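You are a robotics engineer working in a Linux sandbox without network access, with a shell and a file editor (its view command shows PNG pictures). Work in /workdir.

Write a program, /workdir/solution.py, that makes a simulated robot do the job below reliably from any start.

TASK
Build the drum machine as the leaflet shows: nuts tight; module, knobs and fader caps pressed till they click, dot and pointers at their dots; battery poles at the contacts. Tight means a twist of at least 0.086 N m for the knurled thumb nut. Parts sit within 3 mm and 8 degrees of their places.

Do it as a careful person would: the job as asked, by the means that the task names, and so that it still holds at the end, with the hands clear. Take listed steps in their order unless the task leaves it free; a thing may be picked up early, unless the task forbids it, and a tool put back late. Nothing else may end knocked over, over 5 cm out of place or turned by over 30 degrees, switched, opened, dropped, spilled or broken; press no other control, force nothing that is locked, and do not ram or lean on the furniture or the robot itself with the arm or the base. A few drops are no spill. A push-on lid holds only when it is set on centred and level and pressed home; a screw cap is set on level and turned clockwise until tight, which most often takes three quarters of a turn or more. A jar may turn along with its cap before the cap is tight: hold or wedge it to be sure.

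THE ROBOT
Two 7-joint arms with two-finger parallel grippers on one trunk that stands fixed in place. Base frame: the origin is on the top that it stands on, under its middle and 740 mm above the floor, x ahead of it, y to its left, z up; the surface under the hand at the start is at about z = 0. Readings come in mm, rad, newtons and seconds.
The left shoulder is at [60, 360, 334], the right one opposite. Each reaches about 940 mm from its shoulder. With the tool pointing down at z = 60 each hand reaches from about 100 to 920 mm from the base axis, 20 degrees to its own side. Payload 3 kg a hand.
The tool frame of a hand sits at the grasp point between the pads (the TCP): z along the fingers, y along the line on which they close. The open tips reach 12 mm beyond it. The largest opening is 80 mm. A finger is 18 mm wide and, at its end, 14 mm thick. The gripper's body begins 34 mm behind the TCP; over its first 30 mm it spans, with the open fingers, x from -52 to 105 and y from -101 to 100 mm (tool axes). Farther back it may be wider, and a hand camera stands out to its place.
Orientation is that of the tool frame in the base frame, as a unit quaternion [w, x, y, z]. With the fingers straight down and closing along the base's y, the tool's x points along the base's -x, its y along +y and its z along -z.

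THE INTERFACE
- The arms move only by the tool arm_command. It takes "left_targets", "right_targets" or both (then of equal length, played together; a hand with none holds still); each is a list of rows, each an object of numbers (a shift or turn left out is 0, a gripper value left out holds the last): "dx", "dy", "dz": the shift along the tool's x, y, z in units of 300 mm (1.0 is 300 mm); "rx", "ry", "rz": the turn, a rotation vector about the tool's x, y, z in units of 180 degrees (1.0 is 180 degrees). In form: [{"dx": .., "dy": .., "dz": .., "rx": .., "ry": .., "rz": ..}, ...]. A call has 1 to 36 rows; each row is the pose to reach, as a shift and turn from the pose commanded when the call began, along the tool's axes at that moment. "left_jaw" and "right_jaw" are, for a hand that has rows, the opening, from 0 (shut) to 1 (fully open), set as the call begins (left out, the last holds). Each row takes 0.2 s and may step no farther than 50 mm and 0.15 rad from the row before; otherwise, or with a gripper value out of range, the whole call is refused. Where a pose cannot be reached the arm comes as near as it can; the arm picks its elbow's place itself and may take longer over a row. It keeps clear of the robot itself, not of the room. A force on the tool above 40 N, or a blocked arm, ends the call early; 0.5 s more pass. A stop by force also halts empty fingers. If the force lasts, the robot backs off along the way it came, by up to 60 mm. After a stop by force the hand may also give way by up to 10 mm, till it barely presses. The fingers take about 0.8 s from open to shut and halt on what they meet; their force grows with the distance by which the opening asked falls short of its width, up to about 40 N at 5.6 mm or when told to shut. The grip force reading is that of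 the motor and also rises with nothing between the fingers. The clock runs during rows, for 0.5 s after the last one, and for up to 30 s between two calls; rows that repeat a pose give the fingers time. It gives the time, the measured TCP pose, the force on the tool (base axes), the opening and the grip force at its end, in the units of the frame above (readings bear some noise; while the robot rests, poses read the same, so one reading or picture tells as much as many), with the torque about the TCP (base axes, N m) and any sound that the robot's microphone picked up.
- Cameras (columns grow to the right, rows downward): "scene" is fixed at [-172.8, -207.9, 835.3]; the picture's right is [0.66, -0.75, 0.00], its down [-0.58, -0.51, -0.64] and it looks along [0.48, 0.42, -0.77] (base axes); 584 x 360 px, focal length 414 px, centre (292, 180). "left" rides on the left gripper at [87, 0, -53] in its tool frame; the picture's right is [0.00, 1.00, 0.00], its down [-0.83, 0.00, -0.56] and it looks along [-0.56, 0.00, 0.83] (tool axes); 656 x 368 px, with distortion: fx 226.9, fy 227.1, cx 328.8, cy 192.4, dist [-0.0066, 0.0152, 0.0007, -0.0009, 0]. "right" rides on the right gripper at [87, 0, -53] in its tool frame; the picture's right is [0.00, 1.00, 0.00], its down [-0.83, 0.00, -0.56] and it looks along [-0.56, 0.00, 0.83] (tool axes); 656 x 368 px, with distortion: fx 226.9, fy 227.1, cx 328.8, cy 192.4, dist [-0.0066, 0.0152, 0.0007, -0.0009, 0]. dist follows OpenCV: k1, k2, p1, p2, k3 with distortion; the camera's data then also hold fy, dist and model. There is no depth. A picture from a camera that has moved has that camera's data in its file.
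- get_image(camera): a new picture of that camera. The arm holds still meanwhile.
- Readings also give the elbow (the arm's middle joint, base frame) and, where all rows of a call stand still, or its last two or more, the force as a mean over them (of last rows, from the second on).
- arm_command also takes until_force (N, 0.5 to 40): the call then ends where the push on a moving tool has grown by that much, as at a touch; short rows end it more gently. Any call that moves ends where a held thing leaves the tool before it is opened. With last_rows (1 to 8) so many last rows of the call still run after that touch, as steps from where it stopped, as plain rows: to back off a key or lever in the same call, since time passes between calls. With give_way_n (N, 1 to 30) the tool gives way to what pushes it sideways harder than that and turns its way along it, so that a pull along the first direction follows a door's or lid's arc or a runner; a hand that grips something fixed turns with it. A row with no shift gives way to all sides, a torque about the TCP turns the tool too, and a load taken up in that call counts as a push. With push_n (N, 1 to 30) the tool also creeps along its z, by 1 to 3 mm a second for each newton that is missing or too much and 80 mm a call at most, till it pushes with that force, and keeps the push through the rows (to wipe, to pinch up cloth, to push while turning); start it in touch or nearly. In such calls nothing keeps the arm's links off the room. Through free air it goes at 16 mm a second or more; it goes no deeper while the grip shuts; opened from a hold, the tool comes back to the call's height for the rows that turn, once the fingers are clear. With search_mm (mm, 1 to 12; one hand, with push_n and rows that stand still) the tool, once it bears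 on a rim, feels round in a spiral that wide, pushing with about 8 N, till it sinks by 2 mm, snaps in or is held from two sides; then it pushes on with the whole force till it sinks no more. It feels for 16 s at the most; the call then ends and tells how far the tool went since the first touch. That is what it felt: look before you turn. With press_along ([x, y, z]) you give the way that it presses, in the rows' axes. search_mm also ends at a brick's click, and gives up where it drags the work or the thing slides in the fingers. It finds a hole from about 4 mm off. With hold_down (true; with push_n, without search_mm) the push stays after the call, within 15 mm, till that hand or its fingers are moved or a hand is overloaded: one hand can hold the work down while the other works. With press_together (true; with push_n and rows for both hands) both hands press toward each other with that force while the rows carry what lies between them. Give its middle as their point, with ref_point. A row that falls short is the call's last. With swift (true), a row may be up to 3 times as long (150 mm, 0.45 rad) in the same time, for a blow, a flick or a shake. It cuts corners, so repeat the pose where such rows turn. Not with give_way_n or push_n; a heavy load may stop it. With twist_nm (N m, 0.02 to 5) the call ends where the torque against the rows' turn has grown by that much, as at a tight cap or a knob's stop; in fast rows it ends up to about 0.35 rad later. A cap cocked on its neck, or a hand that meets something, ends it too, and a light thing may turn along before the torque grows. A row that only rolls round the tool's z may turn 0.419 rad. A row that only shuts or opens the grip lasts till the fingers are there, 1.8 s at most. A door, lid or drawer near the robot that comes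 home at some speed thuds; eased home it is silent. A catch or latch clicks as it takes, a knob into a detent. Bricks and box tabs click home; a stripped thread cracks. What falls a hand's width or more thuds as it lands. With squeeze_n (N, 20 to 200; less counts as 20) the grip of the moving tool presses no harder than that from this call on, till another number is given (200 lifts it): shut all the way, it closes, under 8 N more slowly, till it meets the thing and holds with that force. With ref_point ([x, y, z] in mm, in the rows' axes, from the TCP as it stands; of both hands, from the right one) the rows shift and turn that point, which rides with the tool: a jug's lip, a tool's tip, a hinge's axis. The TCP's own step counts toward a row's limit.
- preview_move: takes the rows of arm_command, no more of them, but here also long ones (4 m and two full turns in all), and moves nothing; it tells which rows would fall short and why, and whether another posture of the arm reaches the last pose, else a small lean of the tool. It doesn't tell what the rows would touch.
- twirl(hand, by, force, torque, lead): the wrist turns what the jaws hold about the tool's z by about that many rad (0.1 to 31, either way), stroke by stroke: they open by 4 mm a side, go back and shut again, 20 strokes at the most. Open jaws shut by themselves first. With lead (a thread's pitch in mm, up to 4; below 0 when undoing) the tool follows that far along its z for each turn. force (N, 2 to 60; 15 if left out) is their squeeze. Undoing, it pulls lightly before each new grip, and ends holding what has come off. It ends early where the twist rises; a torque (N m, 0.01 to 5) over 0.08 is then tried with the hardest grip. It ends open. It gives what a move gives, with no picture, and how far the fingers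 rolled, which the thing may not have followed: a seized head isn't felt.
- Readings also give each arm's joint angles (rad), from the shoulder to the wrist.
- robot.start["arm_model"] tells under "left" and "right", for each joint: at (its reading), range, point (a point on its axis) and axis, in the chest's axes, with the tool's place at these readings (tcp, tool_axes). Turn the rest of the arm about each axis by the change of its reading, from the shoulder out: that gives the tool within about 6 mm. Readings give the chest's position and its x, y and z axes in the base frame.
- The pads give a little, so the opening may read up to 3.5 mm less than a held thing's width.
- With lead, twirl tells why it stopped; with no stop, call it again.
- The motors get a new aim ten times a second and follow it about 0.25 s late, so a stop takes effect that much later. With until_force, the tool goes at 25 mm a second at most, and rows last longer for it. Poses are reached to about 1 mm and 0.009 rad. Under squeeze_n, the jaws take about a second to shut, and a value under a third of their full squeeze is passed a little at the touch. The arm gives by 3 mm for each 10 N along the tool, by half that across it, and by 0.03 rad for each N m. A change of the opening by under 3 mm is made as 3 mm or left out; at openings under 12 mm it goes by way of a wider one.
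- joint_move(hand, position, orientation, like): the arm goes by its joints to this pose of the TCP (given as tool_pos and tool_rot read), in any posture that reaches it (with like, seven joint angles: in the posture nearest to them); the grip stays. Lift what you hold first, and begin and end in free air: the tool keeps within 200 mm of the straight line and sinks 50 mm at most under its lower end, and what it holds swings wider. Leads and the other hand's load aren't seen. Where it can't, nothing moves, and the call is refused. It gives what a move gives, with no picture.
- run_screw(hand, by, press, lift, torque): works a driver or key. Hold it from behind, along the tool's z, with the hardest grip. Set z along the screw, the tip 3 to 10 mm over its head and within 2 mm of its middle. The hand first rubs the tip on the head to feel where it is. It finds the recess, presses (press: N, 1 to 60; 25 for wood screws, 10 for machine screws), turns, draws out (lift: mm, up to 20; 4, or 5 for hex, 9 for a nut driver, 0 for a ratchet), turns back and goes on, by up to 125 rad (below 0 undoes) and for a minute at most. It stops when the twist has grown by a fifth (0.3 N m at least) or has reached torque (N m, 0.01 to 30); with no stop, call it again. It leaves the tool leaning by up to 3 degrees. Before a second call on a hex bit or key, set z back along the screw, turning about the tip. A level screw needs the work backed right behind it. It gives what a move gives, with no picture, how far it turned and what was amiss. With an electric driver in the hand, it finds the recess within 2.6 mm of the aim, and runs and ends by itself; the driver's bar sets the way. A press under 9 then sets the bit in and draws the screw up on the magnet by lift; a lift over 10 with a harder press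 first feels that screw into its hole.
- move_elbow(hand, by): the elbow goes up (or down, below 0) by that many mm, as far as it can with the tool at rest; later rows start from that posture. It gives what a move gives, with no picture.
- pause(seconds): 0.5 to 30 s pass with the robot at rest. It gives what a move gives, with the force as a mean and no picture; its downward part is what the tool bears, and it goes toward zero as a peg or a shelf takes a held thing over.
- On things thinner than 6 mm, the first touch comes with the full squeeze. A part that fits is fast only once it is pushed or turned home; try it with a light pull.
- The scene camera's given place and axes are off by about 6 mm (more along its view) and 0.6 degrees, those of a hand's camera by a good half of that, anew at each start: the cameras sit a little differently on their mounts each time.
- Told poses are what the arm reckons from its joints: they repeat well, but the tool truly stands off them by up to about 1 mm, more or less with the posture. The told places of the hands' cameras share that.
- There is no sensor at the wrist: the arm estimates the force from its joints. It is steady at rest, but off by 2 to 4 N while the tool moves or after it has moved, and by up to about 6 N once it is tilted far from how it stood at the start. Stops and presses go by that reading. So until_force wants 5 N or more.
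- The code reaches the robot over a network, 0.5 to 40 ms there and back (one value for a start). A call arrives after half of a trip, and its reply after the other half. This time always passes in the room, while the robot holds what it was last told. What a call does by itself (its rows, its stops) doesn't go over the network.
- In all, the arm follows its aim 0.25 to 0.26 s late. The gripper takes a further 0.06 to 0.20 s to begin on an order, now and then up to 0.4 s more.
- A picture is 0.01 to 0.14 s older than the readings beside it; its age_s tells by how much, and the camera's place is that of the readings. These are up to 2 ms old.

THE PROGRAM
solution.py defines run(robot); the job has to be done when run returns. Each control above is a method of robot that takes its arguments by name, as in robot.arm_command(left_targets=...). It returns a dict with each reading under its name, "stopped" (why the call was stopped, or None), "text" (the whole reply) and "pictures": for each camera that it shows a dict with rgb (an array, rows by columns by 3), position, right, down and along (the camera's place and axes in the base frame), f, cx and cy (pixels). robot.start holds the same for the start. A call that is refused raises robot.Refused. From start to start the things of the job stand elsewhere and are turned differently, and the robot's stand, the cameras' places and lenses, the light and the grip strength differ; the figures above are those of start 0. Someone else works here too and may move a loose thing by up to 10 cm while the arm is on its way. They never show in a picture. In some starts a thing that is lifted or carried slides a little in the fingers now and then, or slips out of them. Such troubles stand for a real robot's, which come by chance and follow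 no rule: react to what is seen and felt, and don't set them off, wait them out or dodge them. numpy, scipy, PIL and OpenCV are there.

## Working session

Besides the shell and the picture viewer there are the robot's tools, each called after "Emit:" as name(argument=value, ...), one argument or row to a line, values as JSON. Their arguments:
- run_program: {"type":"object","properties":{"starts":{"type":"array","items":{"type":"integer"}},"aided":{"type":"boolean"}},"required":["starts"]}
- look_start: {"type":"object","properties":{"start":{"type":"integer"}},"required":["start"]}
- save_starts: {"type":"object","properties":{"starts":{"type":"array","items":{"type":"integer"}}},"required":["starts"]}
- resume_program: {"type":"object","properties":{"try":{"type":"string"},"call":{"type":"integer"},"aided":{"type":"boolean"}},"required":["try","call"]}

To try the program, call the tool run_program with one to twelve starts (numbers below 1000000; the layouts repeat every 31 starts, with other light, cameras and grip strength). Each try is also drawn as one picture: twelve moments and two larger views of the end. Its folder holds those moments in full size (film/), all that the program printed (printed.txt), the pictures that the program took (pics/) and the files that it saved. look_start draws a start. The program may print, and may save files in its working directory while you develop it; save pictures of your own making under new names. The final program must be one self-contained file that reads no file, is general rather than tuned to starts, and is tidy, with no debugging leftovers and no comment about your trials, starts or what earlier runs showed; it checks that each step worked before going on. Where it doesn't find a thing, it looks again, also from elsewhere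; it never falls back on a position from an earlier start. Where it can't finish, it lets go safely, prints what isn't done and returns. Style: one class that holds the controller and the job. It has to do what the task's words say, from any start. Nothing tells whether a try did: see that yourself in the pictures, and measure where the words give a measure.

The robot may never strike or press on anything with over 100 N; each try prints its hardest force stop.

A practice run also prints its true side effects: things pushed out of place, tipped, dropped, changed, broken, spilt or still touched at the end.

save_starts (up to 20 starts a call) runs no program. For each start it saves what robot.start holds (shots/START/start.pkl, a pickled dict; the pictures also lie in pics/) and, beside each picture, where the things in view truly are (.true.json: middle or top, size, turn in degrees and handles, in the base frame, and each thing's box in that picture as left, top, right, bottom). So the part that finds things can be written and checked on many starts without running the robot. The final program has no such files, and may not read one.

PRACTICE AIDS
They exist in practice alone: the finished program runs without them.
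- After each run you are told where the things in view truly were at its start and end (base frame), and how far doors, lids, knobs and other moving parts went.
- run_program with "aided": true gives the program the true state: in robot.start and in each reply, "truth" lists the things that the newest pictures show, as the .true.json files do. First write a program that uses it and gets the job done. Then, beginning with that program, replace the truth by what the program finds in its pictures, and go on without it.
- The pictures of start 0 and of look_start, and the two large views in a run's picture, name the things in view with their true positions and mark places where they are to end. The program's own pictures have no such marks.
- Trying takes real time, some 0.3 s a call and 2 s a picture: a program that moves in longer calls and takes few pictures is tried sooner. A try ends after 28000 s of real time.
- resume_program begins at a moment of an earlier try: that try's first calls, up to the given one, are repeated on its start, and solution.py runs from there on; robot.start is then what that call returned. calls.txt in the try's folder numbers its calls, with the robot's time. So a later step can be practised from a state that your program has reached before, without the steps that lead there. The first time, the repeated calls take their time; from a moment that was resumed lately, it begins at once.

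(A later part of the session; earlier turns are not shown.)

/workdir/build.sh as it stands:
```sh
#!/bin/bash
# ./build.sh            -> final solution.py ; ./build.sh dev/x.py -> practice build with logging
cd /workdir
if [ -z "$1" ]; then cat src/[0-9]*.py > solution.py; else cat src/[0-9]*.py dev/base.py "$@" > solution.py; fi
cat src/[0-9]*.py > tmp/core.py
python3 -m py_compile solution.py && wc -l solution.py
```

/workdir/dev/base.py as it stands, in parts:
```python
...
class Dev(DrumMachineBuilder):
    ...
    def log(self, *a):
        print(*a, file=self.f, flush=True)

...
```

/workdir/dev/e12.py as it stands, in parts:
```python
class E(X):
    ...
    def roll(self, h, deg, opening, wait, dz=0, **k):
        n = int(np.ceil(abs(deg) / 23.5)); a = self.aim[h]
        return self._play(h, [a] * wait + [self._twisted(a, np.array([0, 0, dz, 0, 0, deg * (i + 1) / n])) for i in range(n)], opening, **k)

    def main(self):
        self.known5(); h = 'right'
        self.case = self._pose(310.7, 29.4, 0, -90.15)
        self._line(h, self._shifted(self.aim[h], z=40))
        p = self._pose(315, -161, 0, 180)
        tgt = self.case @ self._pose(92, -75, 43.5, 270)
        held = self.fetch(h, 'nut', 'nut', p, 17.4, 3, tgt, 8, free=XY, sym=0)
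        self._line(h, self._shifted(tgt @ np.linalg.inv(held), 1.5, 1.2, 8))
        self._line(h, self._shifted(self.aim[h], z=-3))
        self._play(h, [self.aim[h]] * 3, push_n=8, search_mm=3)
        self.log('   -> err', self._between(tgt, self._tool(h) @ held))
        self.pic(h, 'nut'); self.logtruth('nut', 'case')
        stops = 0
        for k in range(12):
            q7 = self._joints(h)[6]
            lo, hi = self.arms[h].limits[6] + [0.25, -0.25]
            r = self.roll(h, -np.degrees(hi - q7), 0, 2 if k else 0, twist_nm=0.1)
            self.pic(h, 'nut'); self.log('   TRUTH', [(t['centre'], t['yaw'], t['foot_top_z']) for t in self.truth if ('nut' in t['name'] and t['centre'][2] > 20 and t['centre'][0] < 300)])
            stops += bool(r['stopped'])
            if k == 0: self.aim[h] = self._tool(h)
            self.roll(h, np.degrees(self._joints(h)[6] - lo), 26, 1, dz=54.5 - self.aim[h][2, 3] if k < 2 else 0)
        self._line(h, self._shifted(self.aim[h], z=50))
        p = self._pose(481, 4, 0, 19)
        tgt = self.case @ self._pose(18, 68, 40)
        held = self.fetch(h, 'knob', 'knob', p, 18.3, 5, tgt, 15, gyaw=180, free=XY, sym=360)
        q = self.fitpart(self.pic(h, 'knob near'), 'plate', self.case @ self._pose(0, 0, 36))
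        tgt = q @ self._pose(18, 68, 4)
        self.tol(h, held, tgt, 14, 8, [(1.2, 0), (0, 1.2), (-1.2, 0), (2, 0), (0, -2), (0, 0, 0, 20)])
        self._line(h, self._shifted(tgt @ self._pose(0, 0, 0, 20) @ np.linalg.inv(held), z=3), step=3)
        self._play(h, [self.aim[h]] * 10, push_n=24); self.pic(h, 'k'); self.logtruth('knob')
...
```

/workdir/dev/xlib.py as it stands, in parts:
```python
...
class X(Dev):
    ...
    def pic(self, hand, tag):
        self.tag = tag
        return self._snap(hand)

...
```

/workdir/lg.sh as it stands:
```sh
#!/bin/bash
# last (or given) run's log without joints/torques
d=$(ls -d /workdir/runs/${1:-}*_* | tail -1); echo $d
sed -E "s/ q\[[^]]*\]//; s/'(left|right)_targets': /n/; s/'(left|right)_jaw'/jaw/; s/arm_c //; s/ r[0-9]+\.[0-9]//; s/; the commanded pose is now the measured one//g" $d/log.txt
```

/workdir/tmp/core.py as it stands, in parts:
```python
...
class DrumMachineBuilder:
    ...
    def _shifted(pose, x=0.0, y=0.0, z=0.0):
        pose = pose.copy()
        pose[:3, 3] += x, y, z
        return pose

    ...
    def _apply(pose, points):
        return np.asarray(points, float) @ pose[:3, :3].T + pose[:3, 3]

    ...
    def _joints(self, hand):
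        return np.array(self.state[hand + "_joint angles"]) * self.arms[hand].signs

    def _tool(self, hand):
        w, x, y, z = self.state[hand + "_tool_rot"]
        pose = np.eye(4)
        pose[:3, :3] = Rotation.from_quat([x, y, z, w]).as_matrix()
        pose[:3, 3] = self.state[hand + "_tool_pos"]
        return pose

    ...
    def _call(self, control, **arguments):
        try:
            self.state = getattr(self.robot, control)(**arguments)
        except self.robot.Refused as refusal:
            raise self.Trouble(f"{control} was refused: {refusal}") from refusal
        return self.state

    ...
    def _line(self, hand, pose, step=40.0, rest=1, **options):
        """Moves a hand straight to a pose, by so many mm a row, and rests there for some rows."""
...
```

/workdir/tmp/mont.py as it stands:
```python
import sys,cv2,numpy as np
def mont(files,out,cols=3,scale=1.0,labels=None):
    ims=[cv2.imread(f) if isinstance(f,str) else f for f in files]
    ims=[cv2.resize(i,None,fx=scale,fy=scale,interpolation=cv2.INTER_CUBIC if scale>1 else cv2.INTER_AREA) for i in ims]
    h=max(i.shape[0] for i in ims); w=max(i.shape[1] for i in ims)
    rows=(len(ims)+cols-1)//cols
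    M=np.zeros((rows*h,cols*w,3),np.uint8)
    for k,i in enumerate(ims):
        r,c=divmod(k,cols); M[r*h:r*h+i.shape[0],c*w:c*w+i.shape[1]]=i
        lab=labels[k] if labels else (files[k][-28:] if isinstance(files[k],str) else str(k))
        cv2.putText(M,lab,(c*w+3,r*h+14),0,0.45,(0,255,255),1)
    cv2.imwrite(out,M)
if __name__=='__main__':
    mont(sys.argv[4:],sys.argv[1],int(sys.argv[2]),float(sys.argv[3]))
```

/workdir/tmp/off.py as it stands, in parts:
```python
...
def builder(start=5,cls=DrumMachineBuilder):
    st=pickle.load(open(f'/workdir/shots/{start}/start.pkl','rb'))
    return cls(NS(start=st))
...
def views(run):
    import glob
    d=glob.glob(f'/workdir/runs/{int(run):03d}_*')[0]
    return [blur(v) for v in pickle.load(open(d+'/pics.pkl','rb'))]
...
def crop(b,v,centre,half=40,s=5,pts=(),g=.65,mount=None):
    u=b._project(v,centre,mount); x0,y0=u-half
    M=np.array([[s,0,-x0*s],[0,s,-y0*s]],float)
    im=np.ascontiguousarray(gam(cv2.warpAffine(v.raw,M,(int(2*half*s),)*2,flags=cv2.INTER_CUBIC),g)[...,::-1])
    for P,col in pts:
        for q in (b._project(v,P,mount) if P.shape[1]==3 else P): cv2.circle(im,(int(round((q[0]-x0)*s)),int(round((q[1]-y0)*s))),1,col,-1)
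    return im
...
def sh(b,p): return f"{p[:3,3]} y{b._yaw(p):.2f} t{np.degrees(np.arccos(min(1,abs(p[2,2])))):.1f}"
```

Emit:
resume_program(
  try="019_start5",
  call=302,
  aided=true,
)

```text
start 5: the program ran to its end; ended at 447 s after 21 calls; force stops 0; side effects: dm nut0 is still touched; picture: runs/023_start5/film.png
truly, at the start (base frame, mm): drum machine case middle [310.0, 31.0, 26.0], turned -90.0 degrees; square battery middle [477.0, 198.0, 9.0], turned 57.0 degrees; red drum pad middle [259.0, -200.0, 9.0], turned -8.0 degrees; blue drum pad middle [153.0, -231.0, 9.0], turned 45.0 degrees; yellow drum pad middle [148.0, -18.0, 9.0], turned 89.0 degrees; blue drum pad middle [235.0, -140.0, 9.0], turned 112.0 degrees; yellow drum pad middle [344.0, -243.0, 9.0], turned -2.0 degrees; red drum pad middle [527.0, -225.0, 9.0], turned 11.0 degrees; face plate middle [275.0, 324.0, 9.0], turned -35.0 degrees; sound module middle [539.0, 363.0, 8.0], turned -86.0 degrees; knurled thumb nut middle [315.0, -161.0, 6.0], turned 88.0 degrees; knurled thumb nut middle [536.0, -362.0, 6.0], turned 61.0 degrees; knurled thumb nut middle [281.0, -261.0, 6.0], turned 92.0 degrees; knurled thumb nut middle [375.0, -163.0, 6.0], turned 127.0 degrees; black pointer knob middle [481.0, 4.0, 9.0], turned 19.0 degrees; teal pointer knob middle [451.0, -274.0, 9.0], turned 102.0 degrees
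truly, at the end (base frame, mm): drum machine case middle [310.0, 30.0, 26.0], turned -91.0 degrees; red drum pad middle [292.0, -12.0, 37.0], turned -1.0 degrees; blue drum pad middle [153.0, -231.0, 9.0], turned 45.0 degrees; yellow drum pad middle [293.0, 30.0, 37.0], turned 89.0 degrees; blue drum pad middle [293.0, 74.0, 37.0], turned 89.0 degrees; yellow drum pad middle [246.0, -12.0, 37.0], turned -1.0 degrees; red drum pad middle [247.0, 74.0, 37.0], turned 0.0 degrees; face plate middle [311.0, 30.0, 45.0], turned -91.0 degrees; knurled thumb nut middle [234.0, -61.0, 50.0], turned -38.0 degrees; knurled thumb nut middle [536.0, -362.0, 6.0], turned 61.0 degrees; knurled thumb nut middle [384.0, -62.0, 45.0], turned 107.0 degrees; black pointer knob middle [481.0, 4.0, 9.0], turned 19.0 degrees; black pointer knob middle [461.0, -60.0, 9.0], turned -101.0 degrees; fader cap middle [423.0, -154.0, 7.0], turned -64.0 degrees; fader cap middle [491.0, -148.0, 7.0], turned -97.0 degrees; cream block middle [235.0, -393.0, 15.0], turned -90.0 degrees
truly, parts that move: flat card box right lid wing turns from 90 (shut) to 0 (open) degrees: 0 at the start, 0 to 0 on the way, 0 at the end
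, 0, deg * (i + 1) / n])) for i in range(n)], opening, **k)
           ~~~~~~~~~~^^^^^^^^^^^^^^^^^^^^^^^^^^^^^^^^^^^^^^^^^^^^^^^^^^^^^^^^^^^^^^^^^^^^^^^^^^^^^^^^^^^^^^^^^^^^^^^^^^^^^^^^^^^^^^^^^^^
  File "solution.py", line 231, in _play
    reply = self._call("arm_command", **options)
  File "solution.py", line 497, in _call
    r = super()._call(control, **arguments)
  File "solution.py", line 218, in _call
    raise self.Trouble(f"{control} was refused: {refusal}") from refusal
<run_path>.DrumMachineBuilder.Trouble: arm_command was refused: row 2 steps farther than a row can; nothing moved
```

```bash
cd /workdir; ./lg.sh | tail -n +14
```

```text
  #12 r {n3} -> [235.1 -62.5  76.3] y179.9 t0.0 F[0.9, -1.1, -1.2] T[0.11, 0.15, -0.06] w17.0 g31.7 t435  
  #13 pic 4 right nut over seat
  #14 r {n2} -> [235.2 -62.4  66.3] y179.9 t0.0 F[0.9, -1.5, 0.0] T[0.05, 0.12, -0.04] w17.0 g32.0 t436  
  err [0.08 0.   8.   0.23 0.11 0.26]
  #15 r {n2} -> [236.6 -61.7  66.2] y179.8 t0.0 F[0.7, -1.6, -0.3] T[0.05, 0.1, -0.06] w17.0 g31.8 t436  
  #16 r {n2} -> [236.7 -61.7  63. ] y179.9 t0.0 F[0.7, -1.0, 0.7] T[0.02, 0.11, -0.04] w17.0 g31.9 t437  
  #17 r {'push_n': 8, 'search_mm': 3, n3} -> [233.3 -61.   58.2] y179.5 t0.2 F[1.9, -3.1, -0.4] T[0.26, 0.25, -0.11] w17.0 g32.1 t445 STOP stopped in row 3 (right hand): it sank and bears again, or is held from two sides the right tool went since the first touch: [-3.5, 0.5, -2.9] | stopped in row 3 (right hand): it sank and bears again, or is held from two sides
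   -> err [-1.79  1.37 -0.1   0.11 -0.   -0.08]
  #18 pic 5 right nut
    TRUTH drum machine case [310.0, 30.0, 26.0] -91.0 0 [0.0, 52.0]
    TRUTH knurled thumb nut [234.0, -61.0, 50.0] 88.0 0 [44.0, 56.0]
    TRUTH knurled thumb nut [281.0, -261.0, 6.0] 92.0 0 [0.0, 12.0]
  #19 r {'twist_nm': 0.1, n10, jaw: 0.0} -> [234.6 -60.4  58. ] y53.5 t0.3 F[0.3, -1.3, 1.9] T[0.16, 0.02, -0.14] w17.0 g31.7 t447 STOP stopped in row 8 (right hand): the torque grew by the amount asked stopped in row 8 (right hand): the torque grew by the amount asked
  #20 pic 6 right nut
   TRUTH [([234.0, -61.0, 50.0], -38.0, [44.0, 56.0])]
   REFUSED arm_command {n9, jaw: 26.0} arm_command was refused: row 2 steps farther than a row can; nothing moved
Traceback (most recent call last):
  File "solution.py", line 216, in _call
    self.state = getattr(self.robot, control)(**arguments)
                 ~~~~~~~~~~~~~~~~~~~~~~~~~~~~^^^^^^^^^^^^^
Refused: row 2 steps farther than a row can; nothing moved

The above exception was the direct cause of the following exception:

Traceback (most recent call last):
  File "solution.py", line 527, in run
    job.main()
    ~~~~~~~~^^
  File "solution.py", line 668, in main
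    self.roll(h, np.degrees(self._joints(h)[6] - lo), 26, 1, dz=54.5 - self.aim[h][2, 3] if k < 2 else 0)
    ~~~~~~~~~^^^^^^^^^^^^^^^^^^^^^^^^^^^^^^^^^^^^^^^^^^^^^^^^^^^^^^^^^^^^^^^^^^^^^^^^^^^^^^^^^^^^^^^^^^^^
  File "solution.py", line 646, in roll
    return self._play(h, [a] * wait + [self._twisted(a, np.array([0, 0, dz, 0, 0, deg * (i + 1) / n])) for i in range(n)], opening, **k)
           ~~~~~~~~~~^^^^^^^^^^^^^^^^^^^^^^^^^^^^^^^^^^^^^^^^^^^^^^^^^^^^^^^^^^^^^^^^^^^^^^^^^^^^^^^^^^^^^^^^^^^^^^^^^^^^^^^^^^^^^^^^^^^
  File "solution.py", line 231, in _play
    reply = self._call("arm_command", **options)
  File "solution.py", line 497, in _call
    r = super()._call(control, **arguments)
  File "solution.py", line 218, in _call
    raise self.Trouble(f"{control} was refused: {refusal}") from refusal
<run_path>.DrumMachineBuilder.Trouble: arm_command was refused: row 2 steps farther than a row can; nothing moved

real time 41 cpu 1 calls 20
```

```bash
cd /workdir
python3 - <<'EOF'
s=open('/workdir/dev/e12.py').read()
a=s.index("        self._line(h, self._shifted(tgt @ np.linalg.inv(held), 1.5"); e=s.index("        self._line(h, self._shifted(self.aim[h], z=50))")
s=s[:a]+'''        self._line(h, self._shifted(tgt @ np.linalg.inv(held), z=-1), step=3, rest=2)
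        lo, hi = self.arms[h].limits[6] + [0.25, -0.25]
        def see():
            self.pic(h, 'nut'); self.log('   TRUTH', [(t['centre'], t['yaw'], t['foot_top_z']) for t in self.truth if ('nut' in t['name'] and t['centre'][2] > 20 and t['centre'][0] < 300)])
        def tw(**k):
            self._call('twirl', hand=h, **k); self.aim[h] = self._tool(h); see()
        for k in range(8):
            r = self.roll(h, -np.degrees(hi - self._joints(h)[6]), 0, 2 if k else 0)
            see()
            self.roll(h, np.degrees(self._joints(h)[6] - lo) - (100 if k in (1, 7) else 0), 26, 1)
            if k == 0: self._line(h, self._shifted(self.aim[h], z=-3.5))
            if k == 1: tw(by=0.8, torque=0.12, force=40, lead=0.8)
        for t in (0.12, 0.16, 0.2, 0.3):
            tw(by=0.8, torque=t, force=40, lead=0.8)
'''+s[e:]
open('/workdir/dev/e13.py','w').write(s)
EOF
./build.sh dev/xlib.py dev/e13.py
```

```text
688 solution.py
```

Emit:
resume_program(
  try="019_start5",
  call=302,
  aided=true,
)

```text
start 5: the program ran to its end; ended at 601 s after 125 calls; force stops 0; side effects: dm cap0 is still touched; picture: runs/024_start5/film.png
truly, at the start (base frame, mm): drum machine case middle [310.0, 31.0, 26.0], turned -90.0 degrees; square battery middle [477.0, 198.0, 9.0], turned 57.0 degrees; red drum pad middle [259.0, -200.0, 9.0], turned -8.0 degrees; blue drum pad middle [153.0, -231.0, 9.0], turned 45.0 degrees; yellow drum pad middle [148.0, -18.0, 9.0], turned 89.0 degrees; blue drum pad middle [235.0, -140.0, 9.0], turned 112.0 degrees; yellow drum pad middle [344.0, -243.0, 9.0], turned -2.0 degrees; red drum pad middle [527.0, -225.0, 9.0], turned 11.0 degrees; face plate middle [275.0, 324.0, 9.0], turned -35.0 degrees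; sound module middle [539.0, 363.0, 8.0], turned -86.0 degrees; knurled thumb nut middle [315.0, -161.0, 6.0], turned 88.0 degrees; knurled thumb nut middle [536.0, -362.0, 6.0], turned 61.0 degrees; knurled thumb nut middle [281.0, -261.0, 6.0], turned 92.0 degrees; knurled thumb nut middle [375.0, -163.0, 6.0], turned 127.0 degrees; black pointer knob middle [481.0, 4.0, 9.0], turned 19.0 degrees; teal pointer knob middle [451.0, -274.0, 9.0], turned 102.0 degrees
truly, at the end (base frame, mm): drum machine case middle [310.0, 30.0, 26.0], turned -90.0 degrees; red drum pad middle [292.0, -13.0, 37.0], turned 0.0 degrees; blue drum pad middle [153.0, -231.0, 9.0], turned 45.0 degrees; yellow drum pad middle [293.0, 30.0, 37.0], turned 90.0 degrees; blue drum pad middle [293.0, 73.0, 37.0], turned 90.0 degrees; yellow drum pad middle [246.0, -13.0, 37.0], turned 0.0 degrees; red drum pad middle [247.0, 73.0, 37.0], turned 0.0 degrees; face plate middle [311.0, 29.0, 45.0], turned -91.0 degrees; knurled thumb nut middle [235.0, -62.0, 45.0], turned 117.0 degrees; knurled thumb nut middle [281.0, -261.0, 6.0], turned 92.0 degrees; knurled thumb nut middle [385.0, -63.0, 45.0], turned 107.0 degrees; black pointer knob middle [378.0, 11.0, 49.0], turned -97.0 degrees; black pointer knob middle [461.0, -60.0, 9.0], turned -101.0 degrees; fader cap middle [321.0, -58.0, 57.0], turned -90.0 degrees; drum machine leaflet middle [637.0, 34.0, 133.0], turned -90.0 degrees; yellow block middle [310.0, -393.0, 25.0], turned -95.0 degrees
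truly, parts that move: flat card box right lid wing turns from 90 (shut) to 0 (open) degrees: 0 at the start, 0 to 0 on the way, 0 at the end
```

```bash
cd /workdir; ./lg.sh | tail -n +16 | grep -v ' pic ' | cut -c1-260
```

```text
  #14 r {n2} -> [235.  -62.1  66.2] y-180.0 t0.1 F[0.5, -1.8, -0.2] T[0.11, 0.08, -0.02] w17.0 g32.2 t436  
  err [ 0.02  0.27  8.   -0.   -0.    0.15]
  #15 r {n6} -> [234.8 -62.2  58.2] y-180.0 t0.1 F[-0.4, -2.7, 4.3] T[0.05, -0.05, 0.01] w17.0 g32.0 t437  
  #16 r {n10, jaw: 0.0} -> [235.2 -62.3  57.8] y-42.5 t0.1 F[-1.6, -3.8, 6.2] T[0.04, 0.01, -0.02] w17.0 g31.8 t440  
   TRUTH [([235.0, -62.0, 49.0], -135.0, [43.0, 55.0])]
  #18 r {n13, jaw: 26.0} -> [235.4 -62.3  56.9] y-132.9 t0.3 F[-0.3, -1.3, 0.5] T[-0.03, 0.03, -0.12] w26.0 g0.0 t444  
  #19 r {n2} -> [235.3 -61.9  53.9] y-133.3 t0.2 F[-0.3, -0.7, 1.2] T[-0.05, 0.04, -0.02] w26.0 g0.1 t444  
  #20 r {n14, jaw: 0.0} -> [235.2 -61.9  53.4] y-33.8 t0.1 F[1.7, -1.3, -0.6] T[0.08, 0.01, -0.03] w16.8 g32.0 t448  
   TRUTH [([235.0, -62.0, 49.0], -35.0, [43.0, 55.0])]
  #22 r {n8, jaw: 26.0} -> [234.7 -62.8  53.6] y123.5 t0.4 F[2.3, -1.7, 0.3] T[0.08, 0.14, -0.04] w25.8 g0.1 t451  
  #23 twirl r {'by': 0.8, 'torque': 0.12, 'force': 40, 'lead': 0.8} -> [235.  -61.5  53.5] y77.2 t0.2 F[0.6, -1.2, 0.6] T[0.07, -0.1, -0.06] w28.3 g0.0 t456  fingers rolled: 0.803 | strokes: 1
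   TRUTH [([235.0, -62.0, 49.0], -81.0, [43.0, 55.0])]
  #25 r {n8, jaw: 0.0} -> [235.1 -62.3  53.3] y-52.6 t0.3 F[4.7, -1.8, -0.6] T[0.03, 0.07, -0.04] w17.2 g31.4 t459  
   TRUTH [([235.0, -61.0, 48.0], 149.0, [42.0, 54.0])]
  #27 r {n13, jaw: 26.0} -> [234.9 -61.6  53.9] y-129.8 t0.5 F[1.3, -0.9, 0.1] T[0.1, 0.16, -0.02] w26.2 g0.1 t462  
  #28 r {n13, jaw: 0.0} -> [234.7 -61.7  53.2] y-27.7 t0.1 F[0.0, -1.7, 0.6] T[0.11, 0.05, 0.0] w16.8 g32.1 t466  
   TRUTH [([235.0, -62.0, 48.0], -106.0, [42.0, 54.0])]
  #30 r {n13, jaw: 26.0} -> [234.5 -61.   53.9] y-128.0 t0.3 F[-0.1, -1.0, -0.3] T[0.05, 0.07, -0.15] w26.0 g0.1 t469  
  #31 r {n13, jaw: 0.0} -> [234.2 -61.6  53.2] y-25.8 t0.2 F[-2.7, -0.4, -1.5] T[0.09, 0.05, -0.08] w17.0 g32.3 t472  
   TRUTH [([235.0, -62.0, 47.0], -2.0, [41.0, 53.0])]
  #33 r {n13, jaw: 26.0} -> [234.5 -61.2  54.1] y-126.4 t0.3 F[0.6, -1.9, -0.9] T[0.18, 0.16, -0.04] w26.0 g0.1 t476  
  #34 r {n14, jaw: 0.0} -> [234.4 -61.6  53.3] y-25.5 t0.4 F[-2.0, -0.1, -1.4] T[0.08, 0.27, -0.15] w17.0 g32.5 t479  
   TRUTH [([235.0, -62.0, 47.0], 98.0, [41.0, 53.0])]
  #36 r {n12, jaw: 26.0} -> [234.6 -61.   54. ] y-127.4 t0.3 F[0.9, -0.9, -1.4] T[-0.05, 0.11, -0.1] w26.0 g0.0 t483  
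  #37 r {n14, jaw: 0.0} -> [234.3 -61.8  53.5] y-26.8 t0.2 F[-1.3, -2.0, 1.6] T[0.02, 0.33, -0.14] w16.8 g31.9 t486  
   TRUTH [([235.0, -62.0, 46.0], -161.0, [40.0, 52.0])]
  #39 r {n12, jaw: 26.0} -> [234.8 -61.5  53.5] y-128.7 t0.3 F[1.0, -0.8, -0.2] T[0.04, 0.07, 0.01] w26.0 g0.0 t490  
  #40 r {n13, jaw: 0.0} -> [234.1 -61.8  53.4] y-26.0 t0.4 F[-2.5, -0.7, 2.0] T[-0.24, 0.09, -0.06] w16.6 g32.0 t493  
   TRUTH [([235.0, -62.0, 45.0], -60.0, [39.0, 51.0])]
  #42 r {n8, jaw: 26.0} -> [234.7 -60.9  53.6] y133.2 t0.1 F[1.0, -1.7, -0.5] T[0.18, 0.11, -0.03] w26.7 g0.1 t496  
  #43 twirl r {'by': 0.8, 'torque': 0.12, 'force': 40, 'lead': 0.8} -> [234.8 -61.1  53.3] y86.9 t0.2 F[0.0, -1.0, -0.2] T[-0.01, -0.02, -0.11] w28.1 g0.1 t502  fingers rolled: 0.803 | strokes: 1
   TRUTH [([235.0, -62.0, 45.0], -106.0, [39.0, 51.0])]
  #45 twirl r {'by': 0.8, 'torque': 0.16, 'force': 40, 'lead': 0.8} -> [235.1 -61.4  53.2] y41.1 t0.1 F[0.9, -1.0, -0.8] T[-0.02, 0.1, -0.12] w28.1 g0.2 t508  fingers rolled: 0.803 | strokes: 1
   TRUTH [([235.0, -62.0, 45.0], -151.0, [39.0, 51.0])]
  #47 twirl r {'by': 0.8, 'torque': 0.2, 'force': 40, 'lead': 0.8} -> [235.3 -62.   53.3] y-4.7 t0.4 F[1.0, -0.1, -0.5] T[0.0, 0.16, -0.21] w28.1 g0.2 t514  fingers rolled: 0.803 | strokes: 1
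   TRUTH [([235.0, -62.0, 45.0], 163.0, [39.0, 51.0])]
  #49 twirl r {'by': 0.8, 'torque': 0.3, 'force': 40, 'lead': 0.8} -> [235.  -61.5  54.2] y-50.4 t0.2 F[-0.1, -2.4, -1.0] T[0.17, 0.05, -0.08] w28.1 g0.1 t520  fingers rolled: 0.803 | strokes: 1
   TRUTH [([235.0, -62.0, 45.0], 117.0, [39.0, 51.0])]
  #51 r {n3} -> [235.  -61.9 103.6] y-50.4 t0.2 F[-0.4, -0.6, -0.8] T[-0.06, 0.0, -0.07] w28.1 g0.2 t521  
  #52 joint r {} -> [480.5   3.9 119.9] y-161.0 t0.3 F[0.1, -0.9, -0.7] T[0.06, 0.04, -0.21] w28.1 g0.0 t528  
  #53 r {n3, jaw: 38.3} -> [480.7   4.   55.3] y-161.1 t0.3 F[0.1, -1.4, -0.4] T[0.06, 0.12, 0.0] w38.2 g0.0 t530  
FIT knob [480.76   3.54   0.  ] y19.0 t0.0 41 0.93
  #55 r {n2} -> [480.7   3.7  17.3] y-161.0 t0.3 F[0.1, -0.3, 0.9] T[-0.11, -0.04, -0.06] w38.2 g0.0 t530  
  #57 r {n1, jaw: 0.0} -> [480.6   3.7  17.2] y-161.0 t0.3 F[0.3, -0.3, 0.5] T[-0.12, 0.02, -0.06] w18.2 g32.1 t532  
  #59 r {n3} -> [480.8   3.5  96.8] y-161.0 t0.0 F[0.4, -2.1, -1.7] T[0.13, 0.02, -0.04] w17.7 g31.9 t533  
  #61 joint r {} -> [378.8  11.3 116.9] y90.0 t0.3 F[1.1, -0.9, -0.3] T[0.07, 0.15, -0.1] w17.7 g31.8 t536  
  #62 r {n2} -> [378.4  11.2  82.6] y90.1 t0.1 F[-0.2, -1.0, -1.0] T[0.14, -0.04, -0.05] w17.7 g32.2 t537  
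  #64 r {n2} -> [378.3  11.2  72.8] y90.1 t0.3 F[0.5, -0.9, -0.4] T[0.07, 0.02, -0.04] w17.7 g32.6 t538  
  err [-0.43 -0.08 15.6   0.16 -0.    0.23]
FIT plate [310.9   28.24  36.  ] y-90.2 t0.0 285 0.87
  #66 r {n2} -> [378.7   8.9  71.1] y90.1 t0.3 F[0.0, -0.7, -0.1] T[0.07, -0.03, 0.0] w17.7 g32.3 t539  
TOL (1.2, 0) err [-0.22 -1.2  13.9   0.16 -0.    0.25]
  #67 r {n5} -> [378.8   9.1  69.4] y90.1 t0.3 F[-2.0, -4.1, 10.9] T[0.04, 0.07, 0.01] w17.7 g31.7 t541  
   -> err [-0.12 -1.   12.2   0.16 -0.    0.25]
  #68 r {n2} -> [378.7   9.2  71.4] y90.1 t0.3 F[0.7, -0.8, 0.4] T[0.08, 0.01, -0.09] w17.7 g31.7 t542  
  #69 r {n2} -> [379.7  10.   71.2] y90.1 t0.3 F[0.9, -0.5, 0.0] T[0.03, -0.01, -0.07] w17.7 g31.9 t543  
TOL (0, 1.2) err [ 0.78 -0.1  14.    0.16 -0.    0.25]
  #70 r {n5} -> [380.1  10.5  69.3] y90.1 t0.3 F[-1.5, -4.0, 10.9] T[0.04, 0.1, -0.07] w17.7 g32.0 t544  
   -> err [ 1.18  0.4  12.1   0.16 -0.    0.25]
  #71 r {n2} -> [379.7  10.4  71.3] y90.1 t0.3 F[0.9, -1.1, -0.2] T[0.08, 0.02, -0.16] w17.7 g31.9 t545  
  #72 r {n2} -> [378.8  11.5  71. ] y90.1 t0.3 F[1.4, -1.8, -0.4] T[0.14, 0.05, -0.13] w17.7 g32.0 t546  
TOL (-1.2, 0) err [-0.12  1.4  13.8   0.16 -0.    0.25]
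  #73 r {n5} -> [378.4  11.7  65.1] y90.1 t0.3 F[0.4, -2.4, -1.1] T[0.24, 0.11, -0.1] w17.7 g31.9 t548  
   -> err [-0.52  1.6   7.9   0.16 -0.    0.25]
  #74 r {n2} -> [378.4  11.4  71.4] y90.0 t0.3 F[0.4, -1.7, -1.3] T[0.17, -0.02, -0.19] w17.7 g31.7 t548  
  #75 r {n2} -> [378.4   7.9  71.1] y90.1 t0.3 F[0.2, -0.8, -1.1] T[0.07, 0.03, -0.17] w17.7 g32.3 t549  
TOL (2, 0) err [-0.52 -2.2  13.9   0.16 -0.    0.25]
  #76 r {n5} -> [378.5   8.3  69.3] y90.1 t0.3 F[-2.8, -4.9, 9.5] T[0.11, 0.01, -0.11] w17.7 g32.0 t551  
   -> err [-0.42 -1.75 12.1   0.32 -0.    0.25]
  #77 r {n2} -> [378.4   8.2  71.2] y90.1 t0.3 F[-0.2, -1.6, -1.5] T[0.16, -0.05, -0.15] w17.7 g31.9 t552  
  #78 r {n2} -> [376.5  10.2  71.2] y90.0 t0.3 F[0.1, -1.1, -1.8] T[0.1, -0.05, -0.08] w17.7 g31.7 t553  
TOL (0, -2) err [-2.42  0.1  14.    0.16 -0.    0.17]
  #79 r {n5} -> [376.7  10.5  69.5] y90.0 t0.1 F[-2.9, -4.7, 9.4] T[0.08, -0.06, -0.1] w17.7 g32.0 t554  
   -> err [-2.18  0.4  12.3   0.16 -0.16  0.17]
  #80 r {n2} -> [376.6  10.4  71.2] y90.1 t0.3 F[-1.1, -1.2, -1.0] T[0.1, -0.16, -0.09] w17.7 g32.1 t555  
  #81 r {n4} -> [378.8  10.5  70.8] y109.7 t0.2 F[-0.2, -0.7, 0.4] T[0.07, 0.02, -0.14] w17.7 g31.9 t557  
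TOL (0, 0, 0, 20) err [-0.07  0.38 13.6   0.12 -0.07 19.86]
  #82 r {n5} -> [379.2  10.5  69.3] y109.7 t0.1 F[-3.3, -1.7, 10.3] T[0.1, 0.09, -0.12] w17.7 g32.0 t558  
   -> err [ 0.35  0.41 12.1   0.2  -0.15 19.86]
  #83 r {n2} -> [378.1  10.   71.1] y109.7 t0.2 F[0.3, -0.5, 0.4] T[0.06, 0.04, -0.18] w17.7 g31.3 t559  
  #84 r {n5} -> [378.   10.7  60.2] y109.8 t0.2 F[-3.2, 2.6, 2.9] T[0.09, 0.07, -0.18] w17.7 g31.8 t561  
  #85 r {'push_n': 24, n10} -> [378.2  10.9  57.3] y109.7 t0.2 F[-8.9, -3.8, 25.3] T[-0.1, 0.17, -0.16] w17.7 g31.9 t563  heard: snap
    TRUTH black pointer knob [378.0, 11.0, 49.0] -97.0 2 [40.0, 57.0]
    TRUTH black pointer knob [461.0, -60.0, 9.0] -101.0 0 [0.0, 17.0]
  #87 r {n4} -> [378.2   9.2  57.1] y90.3 t0.1 F[-0.2, -2.8, -1.5] T[0.1, -0.01, 0.24] w17.9 g31.8 t564  
    TRUTH black pointer knob [378.0, 11.0, 49.0] -98.0 0 [40.0, 57.0]
    TRUTH black pointer knob [461.0, -60.0, 9.0] -101.0 0 [0.0, 17.0]
  #89 r {n1, jaw: 26.0} -> [379.1  10.4  57.9] y89.7 t0.3 F[0.5, -2.6, 0.1] T[0.15, 0.02, -0.07] w26.0 g0.0 t566  
  #90 r {n3} -> [378.5   9.9 117.3] y89.7 t0.2 F[2.9, -1.0, -0.7] T[-0.01, 0.32, -0.09] w26.0 g0.1 t567  
  #91 joint r {} -> [ 423.5 -154.3  119.5] y115.7 t0.2 F[1.2, -1.3, 0.8] T[0.03, 0.09, -0.15] w26.0 g0.0 t569  
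  #92 r {n3, jaw: 33.0} -> [ 422.5 -154.    55.4] y116.2 t0.3 F[0.8, -0.6, 1.3] T[-0.03, 0.09, -0.07] w32.9 g0.1 t570  
FIT cap [ 422.65 -154.      0.  ] y115.2 t0.0 47 0.98
  #94 r {n3} -> [ 422.5 -153.9   14.9] y115.3 t0.1 F[1.4, -1.0, 0.9] T[0.04, 0.14, -0.09] w32.9 g0.1 t571  
  #96 r {n1, jaw: 0.0} -> [ 422.5 -153.9   14.9] y115.3 t0.1 F[1.4, -0.9, 0.9] T[0.03, 0.13, -0.1] w12.4 g31.9 t572  
  #98 r {n3} -> [ 422.9 -153.8   94.5] y115.3 t0.2 F[1.3, -1.2, 0.8] T[0.06, 0.23, -0.06] w12.4 g32.2 t574  
  #100 joint r {} -> [322.  -58.5 114.7] y90.2 t0.2 F[1.0, -1.7, -0.7] T[0.19, 0.06, -0.15] w12.4 g31.6 t575  
  #101 r {n2} -> [322.6 -58.9  76.8] y90.2 t0.2 F[1.4, -0.6, 0.3] T[-0.09, 0.08, -0.1] w12.4 g31.6 t576  
  #103 r {n2} -> [322.7 -58.9  66.9] y90.2 t0.2 F[1.1, -1.0, 0.5] T[-0.06, 0.0, -0.07] w12.4 g31.6 t577  
  err [ 0.09 -0.27 12.   -0.06 -0.07  0.17]
  #104 r {n2} -> [322.6 -57.8  66. ] y90.2 t0.2 F[0.7, -1.0, 0.2] T[-0.01, -0.04, -0.02] w12.4 g32.1 t578  
TOL (1.2, 0) err [-0.01  0.83 11.1  -0.06 -0.07  0.17]
  #105 r {n5} -> [323.2 -57.   63.4] y90.2 t0.3 F[0.0, -3.9, 12.0] T[0.06, -0.06, -0.03] w12.4 g31.7 t580  
   -> err [ 0.61  1.65  8.5   0.02 -0.15  0.17]
  #106 r {n2} -> [322.9 -57.7  65.6] y90.2 t0.2 F[0.1, -1.5, 0.1] T[0.08, -0.04, -0.1] w12.4 g32.1 t581  
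  #107 r {n2} -> [321.4 -58.6  65.6] y90.2 t0.2 F[0.5, -1.0, 0.1] T[0.08, 0.0, -0.02] w12.4 g31.6 t582  
TOL (0, 1.2) err [-1.21  0.03 10.7  -0.06 -0.07  0.17]
  #108 r {n5} -> [321.5 -58.2  60.1] y90.2 t0.2 F[0.3, -0.4, 1.3] T[0.11, -0.05, -0.02] w12.4 g31.8 t583  
   -> err [-1.11  0.43  5.2  -0.06 -0.07  0.17]
  #109 r {n2} -> [321.5 -59.1  66.2] y90.2 t0.2 F[-0.8, -1.5, 0.7] T[0.13, -0.09, -0.1] w12.4 g32.8 t584  
  #110 r {n2} -> [322.4 -59.5  66. ] y90.2 t0.2 F[-0.8, -1.4, 0.7] T[0.05, -0.1, -0.08] w12.4 g31.7 t585  
TOL (-1.2, 0) err [-0.21 -0.87 11.1  -0.06 -0.07  0.17]
  #111 r {n5} -> [323.3 -58.7  63.5] y90.2 t0.3 F[-0.2, -2.7, 10.9] T[0.07, 0.16, -0.06] w12.4 g32.3 t586  
   -> err [ 0.71 -0.05  8.6   0.02 -0.15  0.17]
  #112 r {n2} -> [322.2 -59.6  65.5] y90.2 t0.2 F[0.7, -1.3, 1.0] T[0.02, 0.09, -0.02] w12.4 g31.9 t588  
  #113 r {n2} -> [324.  -58.8  65.6] y90.2 t0.2 F[0.6, -0.8, 0.5] T[0.0, 0.03, 0.0] w12.4 g32.2 t588  
TOL (0, -1.2) err [ 1.39 -0.17 10.7  -0.06 -0.07  0.17]
  #114 r {n5} -> [324.9 -58.   63.6] y90.2 t0.3 F[0.3, -1.4, 11.1] T[-0.07, 0.11, 0.04] w12.4 g31.9 t590  
   -> err [ 2.31  0.65  8.7   0.02 -0.15  0.17]
  #115 r {n2} -> [323.8 -58.8  65.5] y90.2 t0.2 F[1.7, -0.8, -1.3] T[-0.01, 0.08, 0.08] w12.4 g31.8 t591  
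  #116 r {n2} -> [322.8 -56.8  65.4] y90.2 t0.2 F[1.3, -1.6, -0.9] T[0.09, 0.01, 0.08] w12.4 g32.6 t592  
TOL (2, 0) err [ 0.19  1.83 10.5  -0.06 -0.07  0.17]
  #117 r {n5} -> [323.2 -56.6  63.4] y90.2 t0.2 F[-0.2, -3.1, 9.9] T[0.01, 0.0, 0.1] w12.4 g32.2 t593  
   -> err [ 0.59  2.03  8.5  -0.06 -0.07  0.17]
  #118 r {n2} -> [322.5 -56.3  65.8] y90.2 t0.2 F[0.5, -0.7, -1.0] T[0.01, 0.0, 0.03] w12.4 g32.3 t594  
  #119 r {n2} -> [324.3 -58.3  65.5] y90.2 t0.2 F[-0.4, -0.4, -0.1] T[-0.01, -0.06, 0.06] w12.4 g31.6 t595  
TOL (0, -2) err [ 1.69  0.33 10.6  -0.06 -0.07  0.17]
  #120 r {n5} -> [324.9 -57.6  63.4] y90.2 t0.3 F[-1.2, -1.6, 10.4] T[-0.02, 0.0, 0.06] w12.4 g32.3 t597  
   -> err [ 2.31  1.05  8.5   0.02 -0.15  0.17]
  #121 r {n2} -> [324.1 -58.5  65.6] y90.2 t0.2 F[-0.1, -0.4, 0.5] T[0.0, 0.01, -0.02] w12.4 g31.5 t598  
  #122 r {n2} -> [321.3 -58.6  65.4] y90.2 t0.2 F[0.2, -0.4, 0.4] T[0.05, 0.02, -0.02] w12.4 g32.3 t599  
TOL (0, 2) err [-1.31  0.03 10.5  -0.06 -0.07  0.17]
  #123 r {n5} -> [321.  -58.2  60.6] y90.2 t0.3 F[3.5, -0.6, 1.2] T[0.16, 0.12, -0.02] w12.4 g32.2 t600  
   -> err [-1.59  0.45  5.7   0.02 -0.15  0.17]
  #124 r {n2} -> [320.6 -58.5  65.6] y90.2 t0.2 F[1.0, -1.3, -0.2] T[0.13, 0.15, -0.04] w12.4 g31.8 t601  
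real time 499 cpu 1 calls 125
```

```bash
cd /workdir; cat > tmp/t10.py <<'EOF'
from off import *
b=builder(); V=views(24); b.mount['right']=np.array([-2.06, 0.26, -2.13, 0.26, 0.27, -0.21])
ims=[];tags=[]
for v in V:
    if v.tag.startswith(('knob','k')):
        c=b._apply(v.tool,[0,0,5]) if 'hover' not in v.tag else np.array([481,4,9.])
        ims.append(np.ascontiguousarray(crop(b,v,c,55,4)[::-1,::-1])); tags.append(f'{v.index} {v.tag}')
        print(v.index,v.tag,sh(b,v.tool),[(t['centre'],t['yaw'],t['tilt']) for t in v.truth if 'black' in t['name']])
mont(ims,'/workdir/tmp/a.png',4,1,tags)
EOF
python3 tmp/t10.py
```

```text
18 knob hover [480.7   4.   55.3] y-161.11 t0.3 [([481.0, 4.0, 9.0], 19.0, 0), ([461.0, -60.0, 9.0], -101.0, 0)]
19 knob before grip [480.7   3.7  17.3] y-161.00 t0.3 [([481.0, 4.0, 9.0], 19.0, 0), ([461.0, -60.0, 9.0], -101.0, 0)]
20 knob gripped [480.6   3.7  17.2] y-161.00 t0.3 [([481.0, 4.0, 9.0], 19.0, 0), ([461.0, -60.0, 9.0], -101.0, 0)]
21 knob lifted [480.8   3.5  96.8] y-161.00 t0.0 [([481.0, 4.0, 88.0], -8.0, 0), ([461.0, -60.0, 9.0], -101.0, 0)]
22 knob over seat [378.4  11.2  82.6] y90.08 t0.1 [([379.0, 11.0, 74.0], -117.0, 0), ([461.0, -60.0, 9.0], -101.0, 0)]
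23 knob near [378.3  11.2  72.8] y90.08 t0.3 [([379.0, 11.0, 64.0], -117.0, 0), ([461.0, -60.0, 9.0], -101.0, 0)]
24 k [378.2  10.9  57.3] y109.70 t0.2 [([378.0, 11.0, 49.0], -97.0, 2), ([461.0, -60.0, 9.0], -101.0, 0)]
25 k [378.2   9.2  57.1] y90.32 t0.1 [([378.0, 11.0, 49.0], -98.0, 0), ([461.0, -60.0, 9.0], -101.0, 0)]
```

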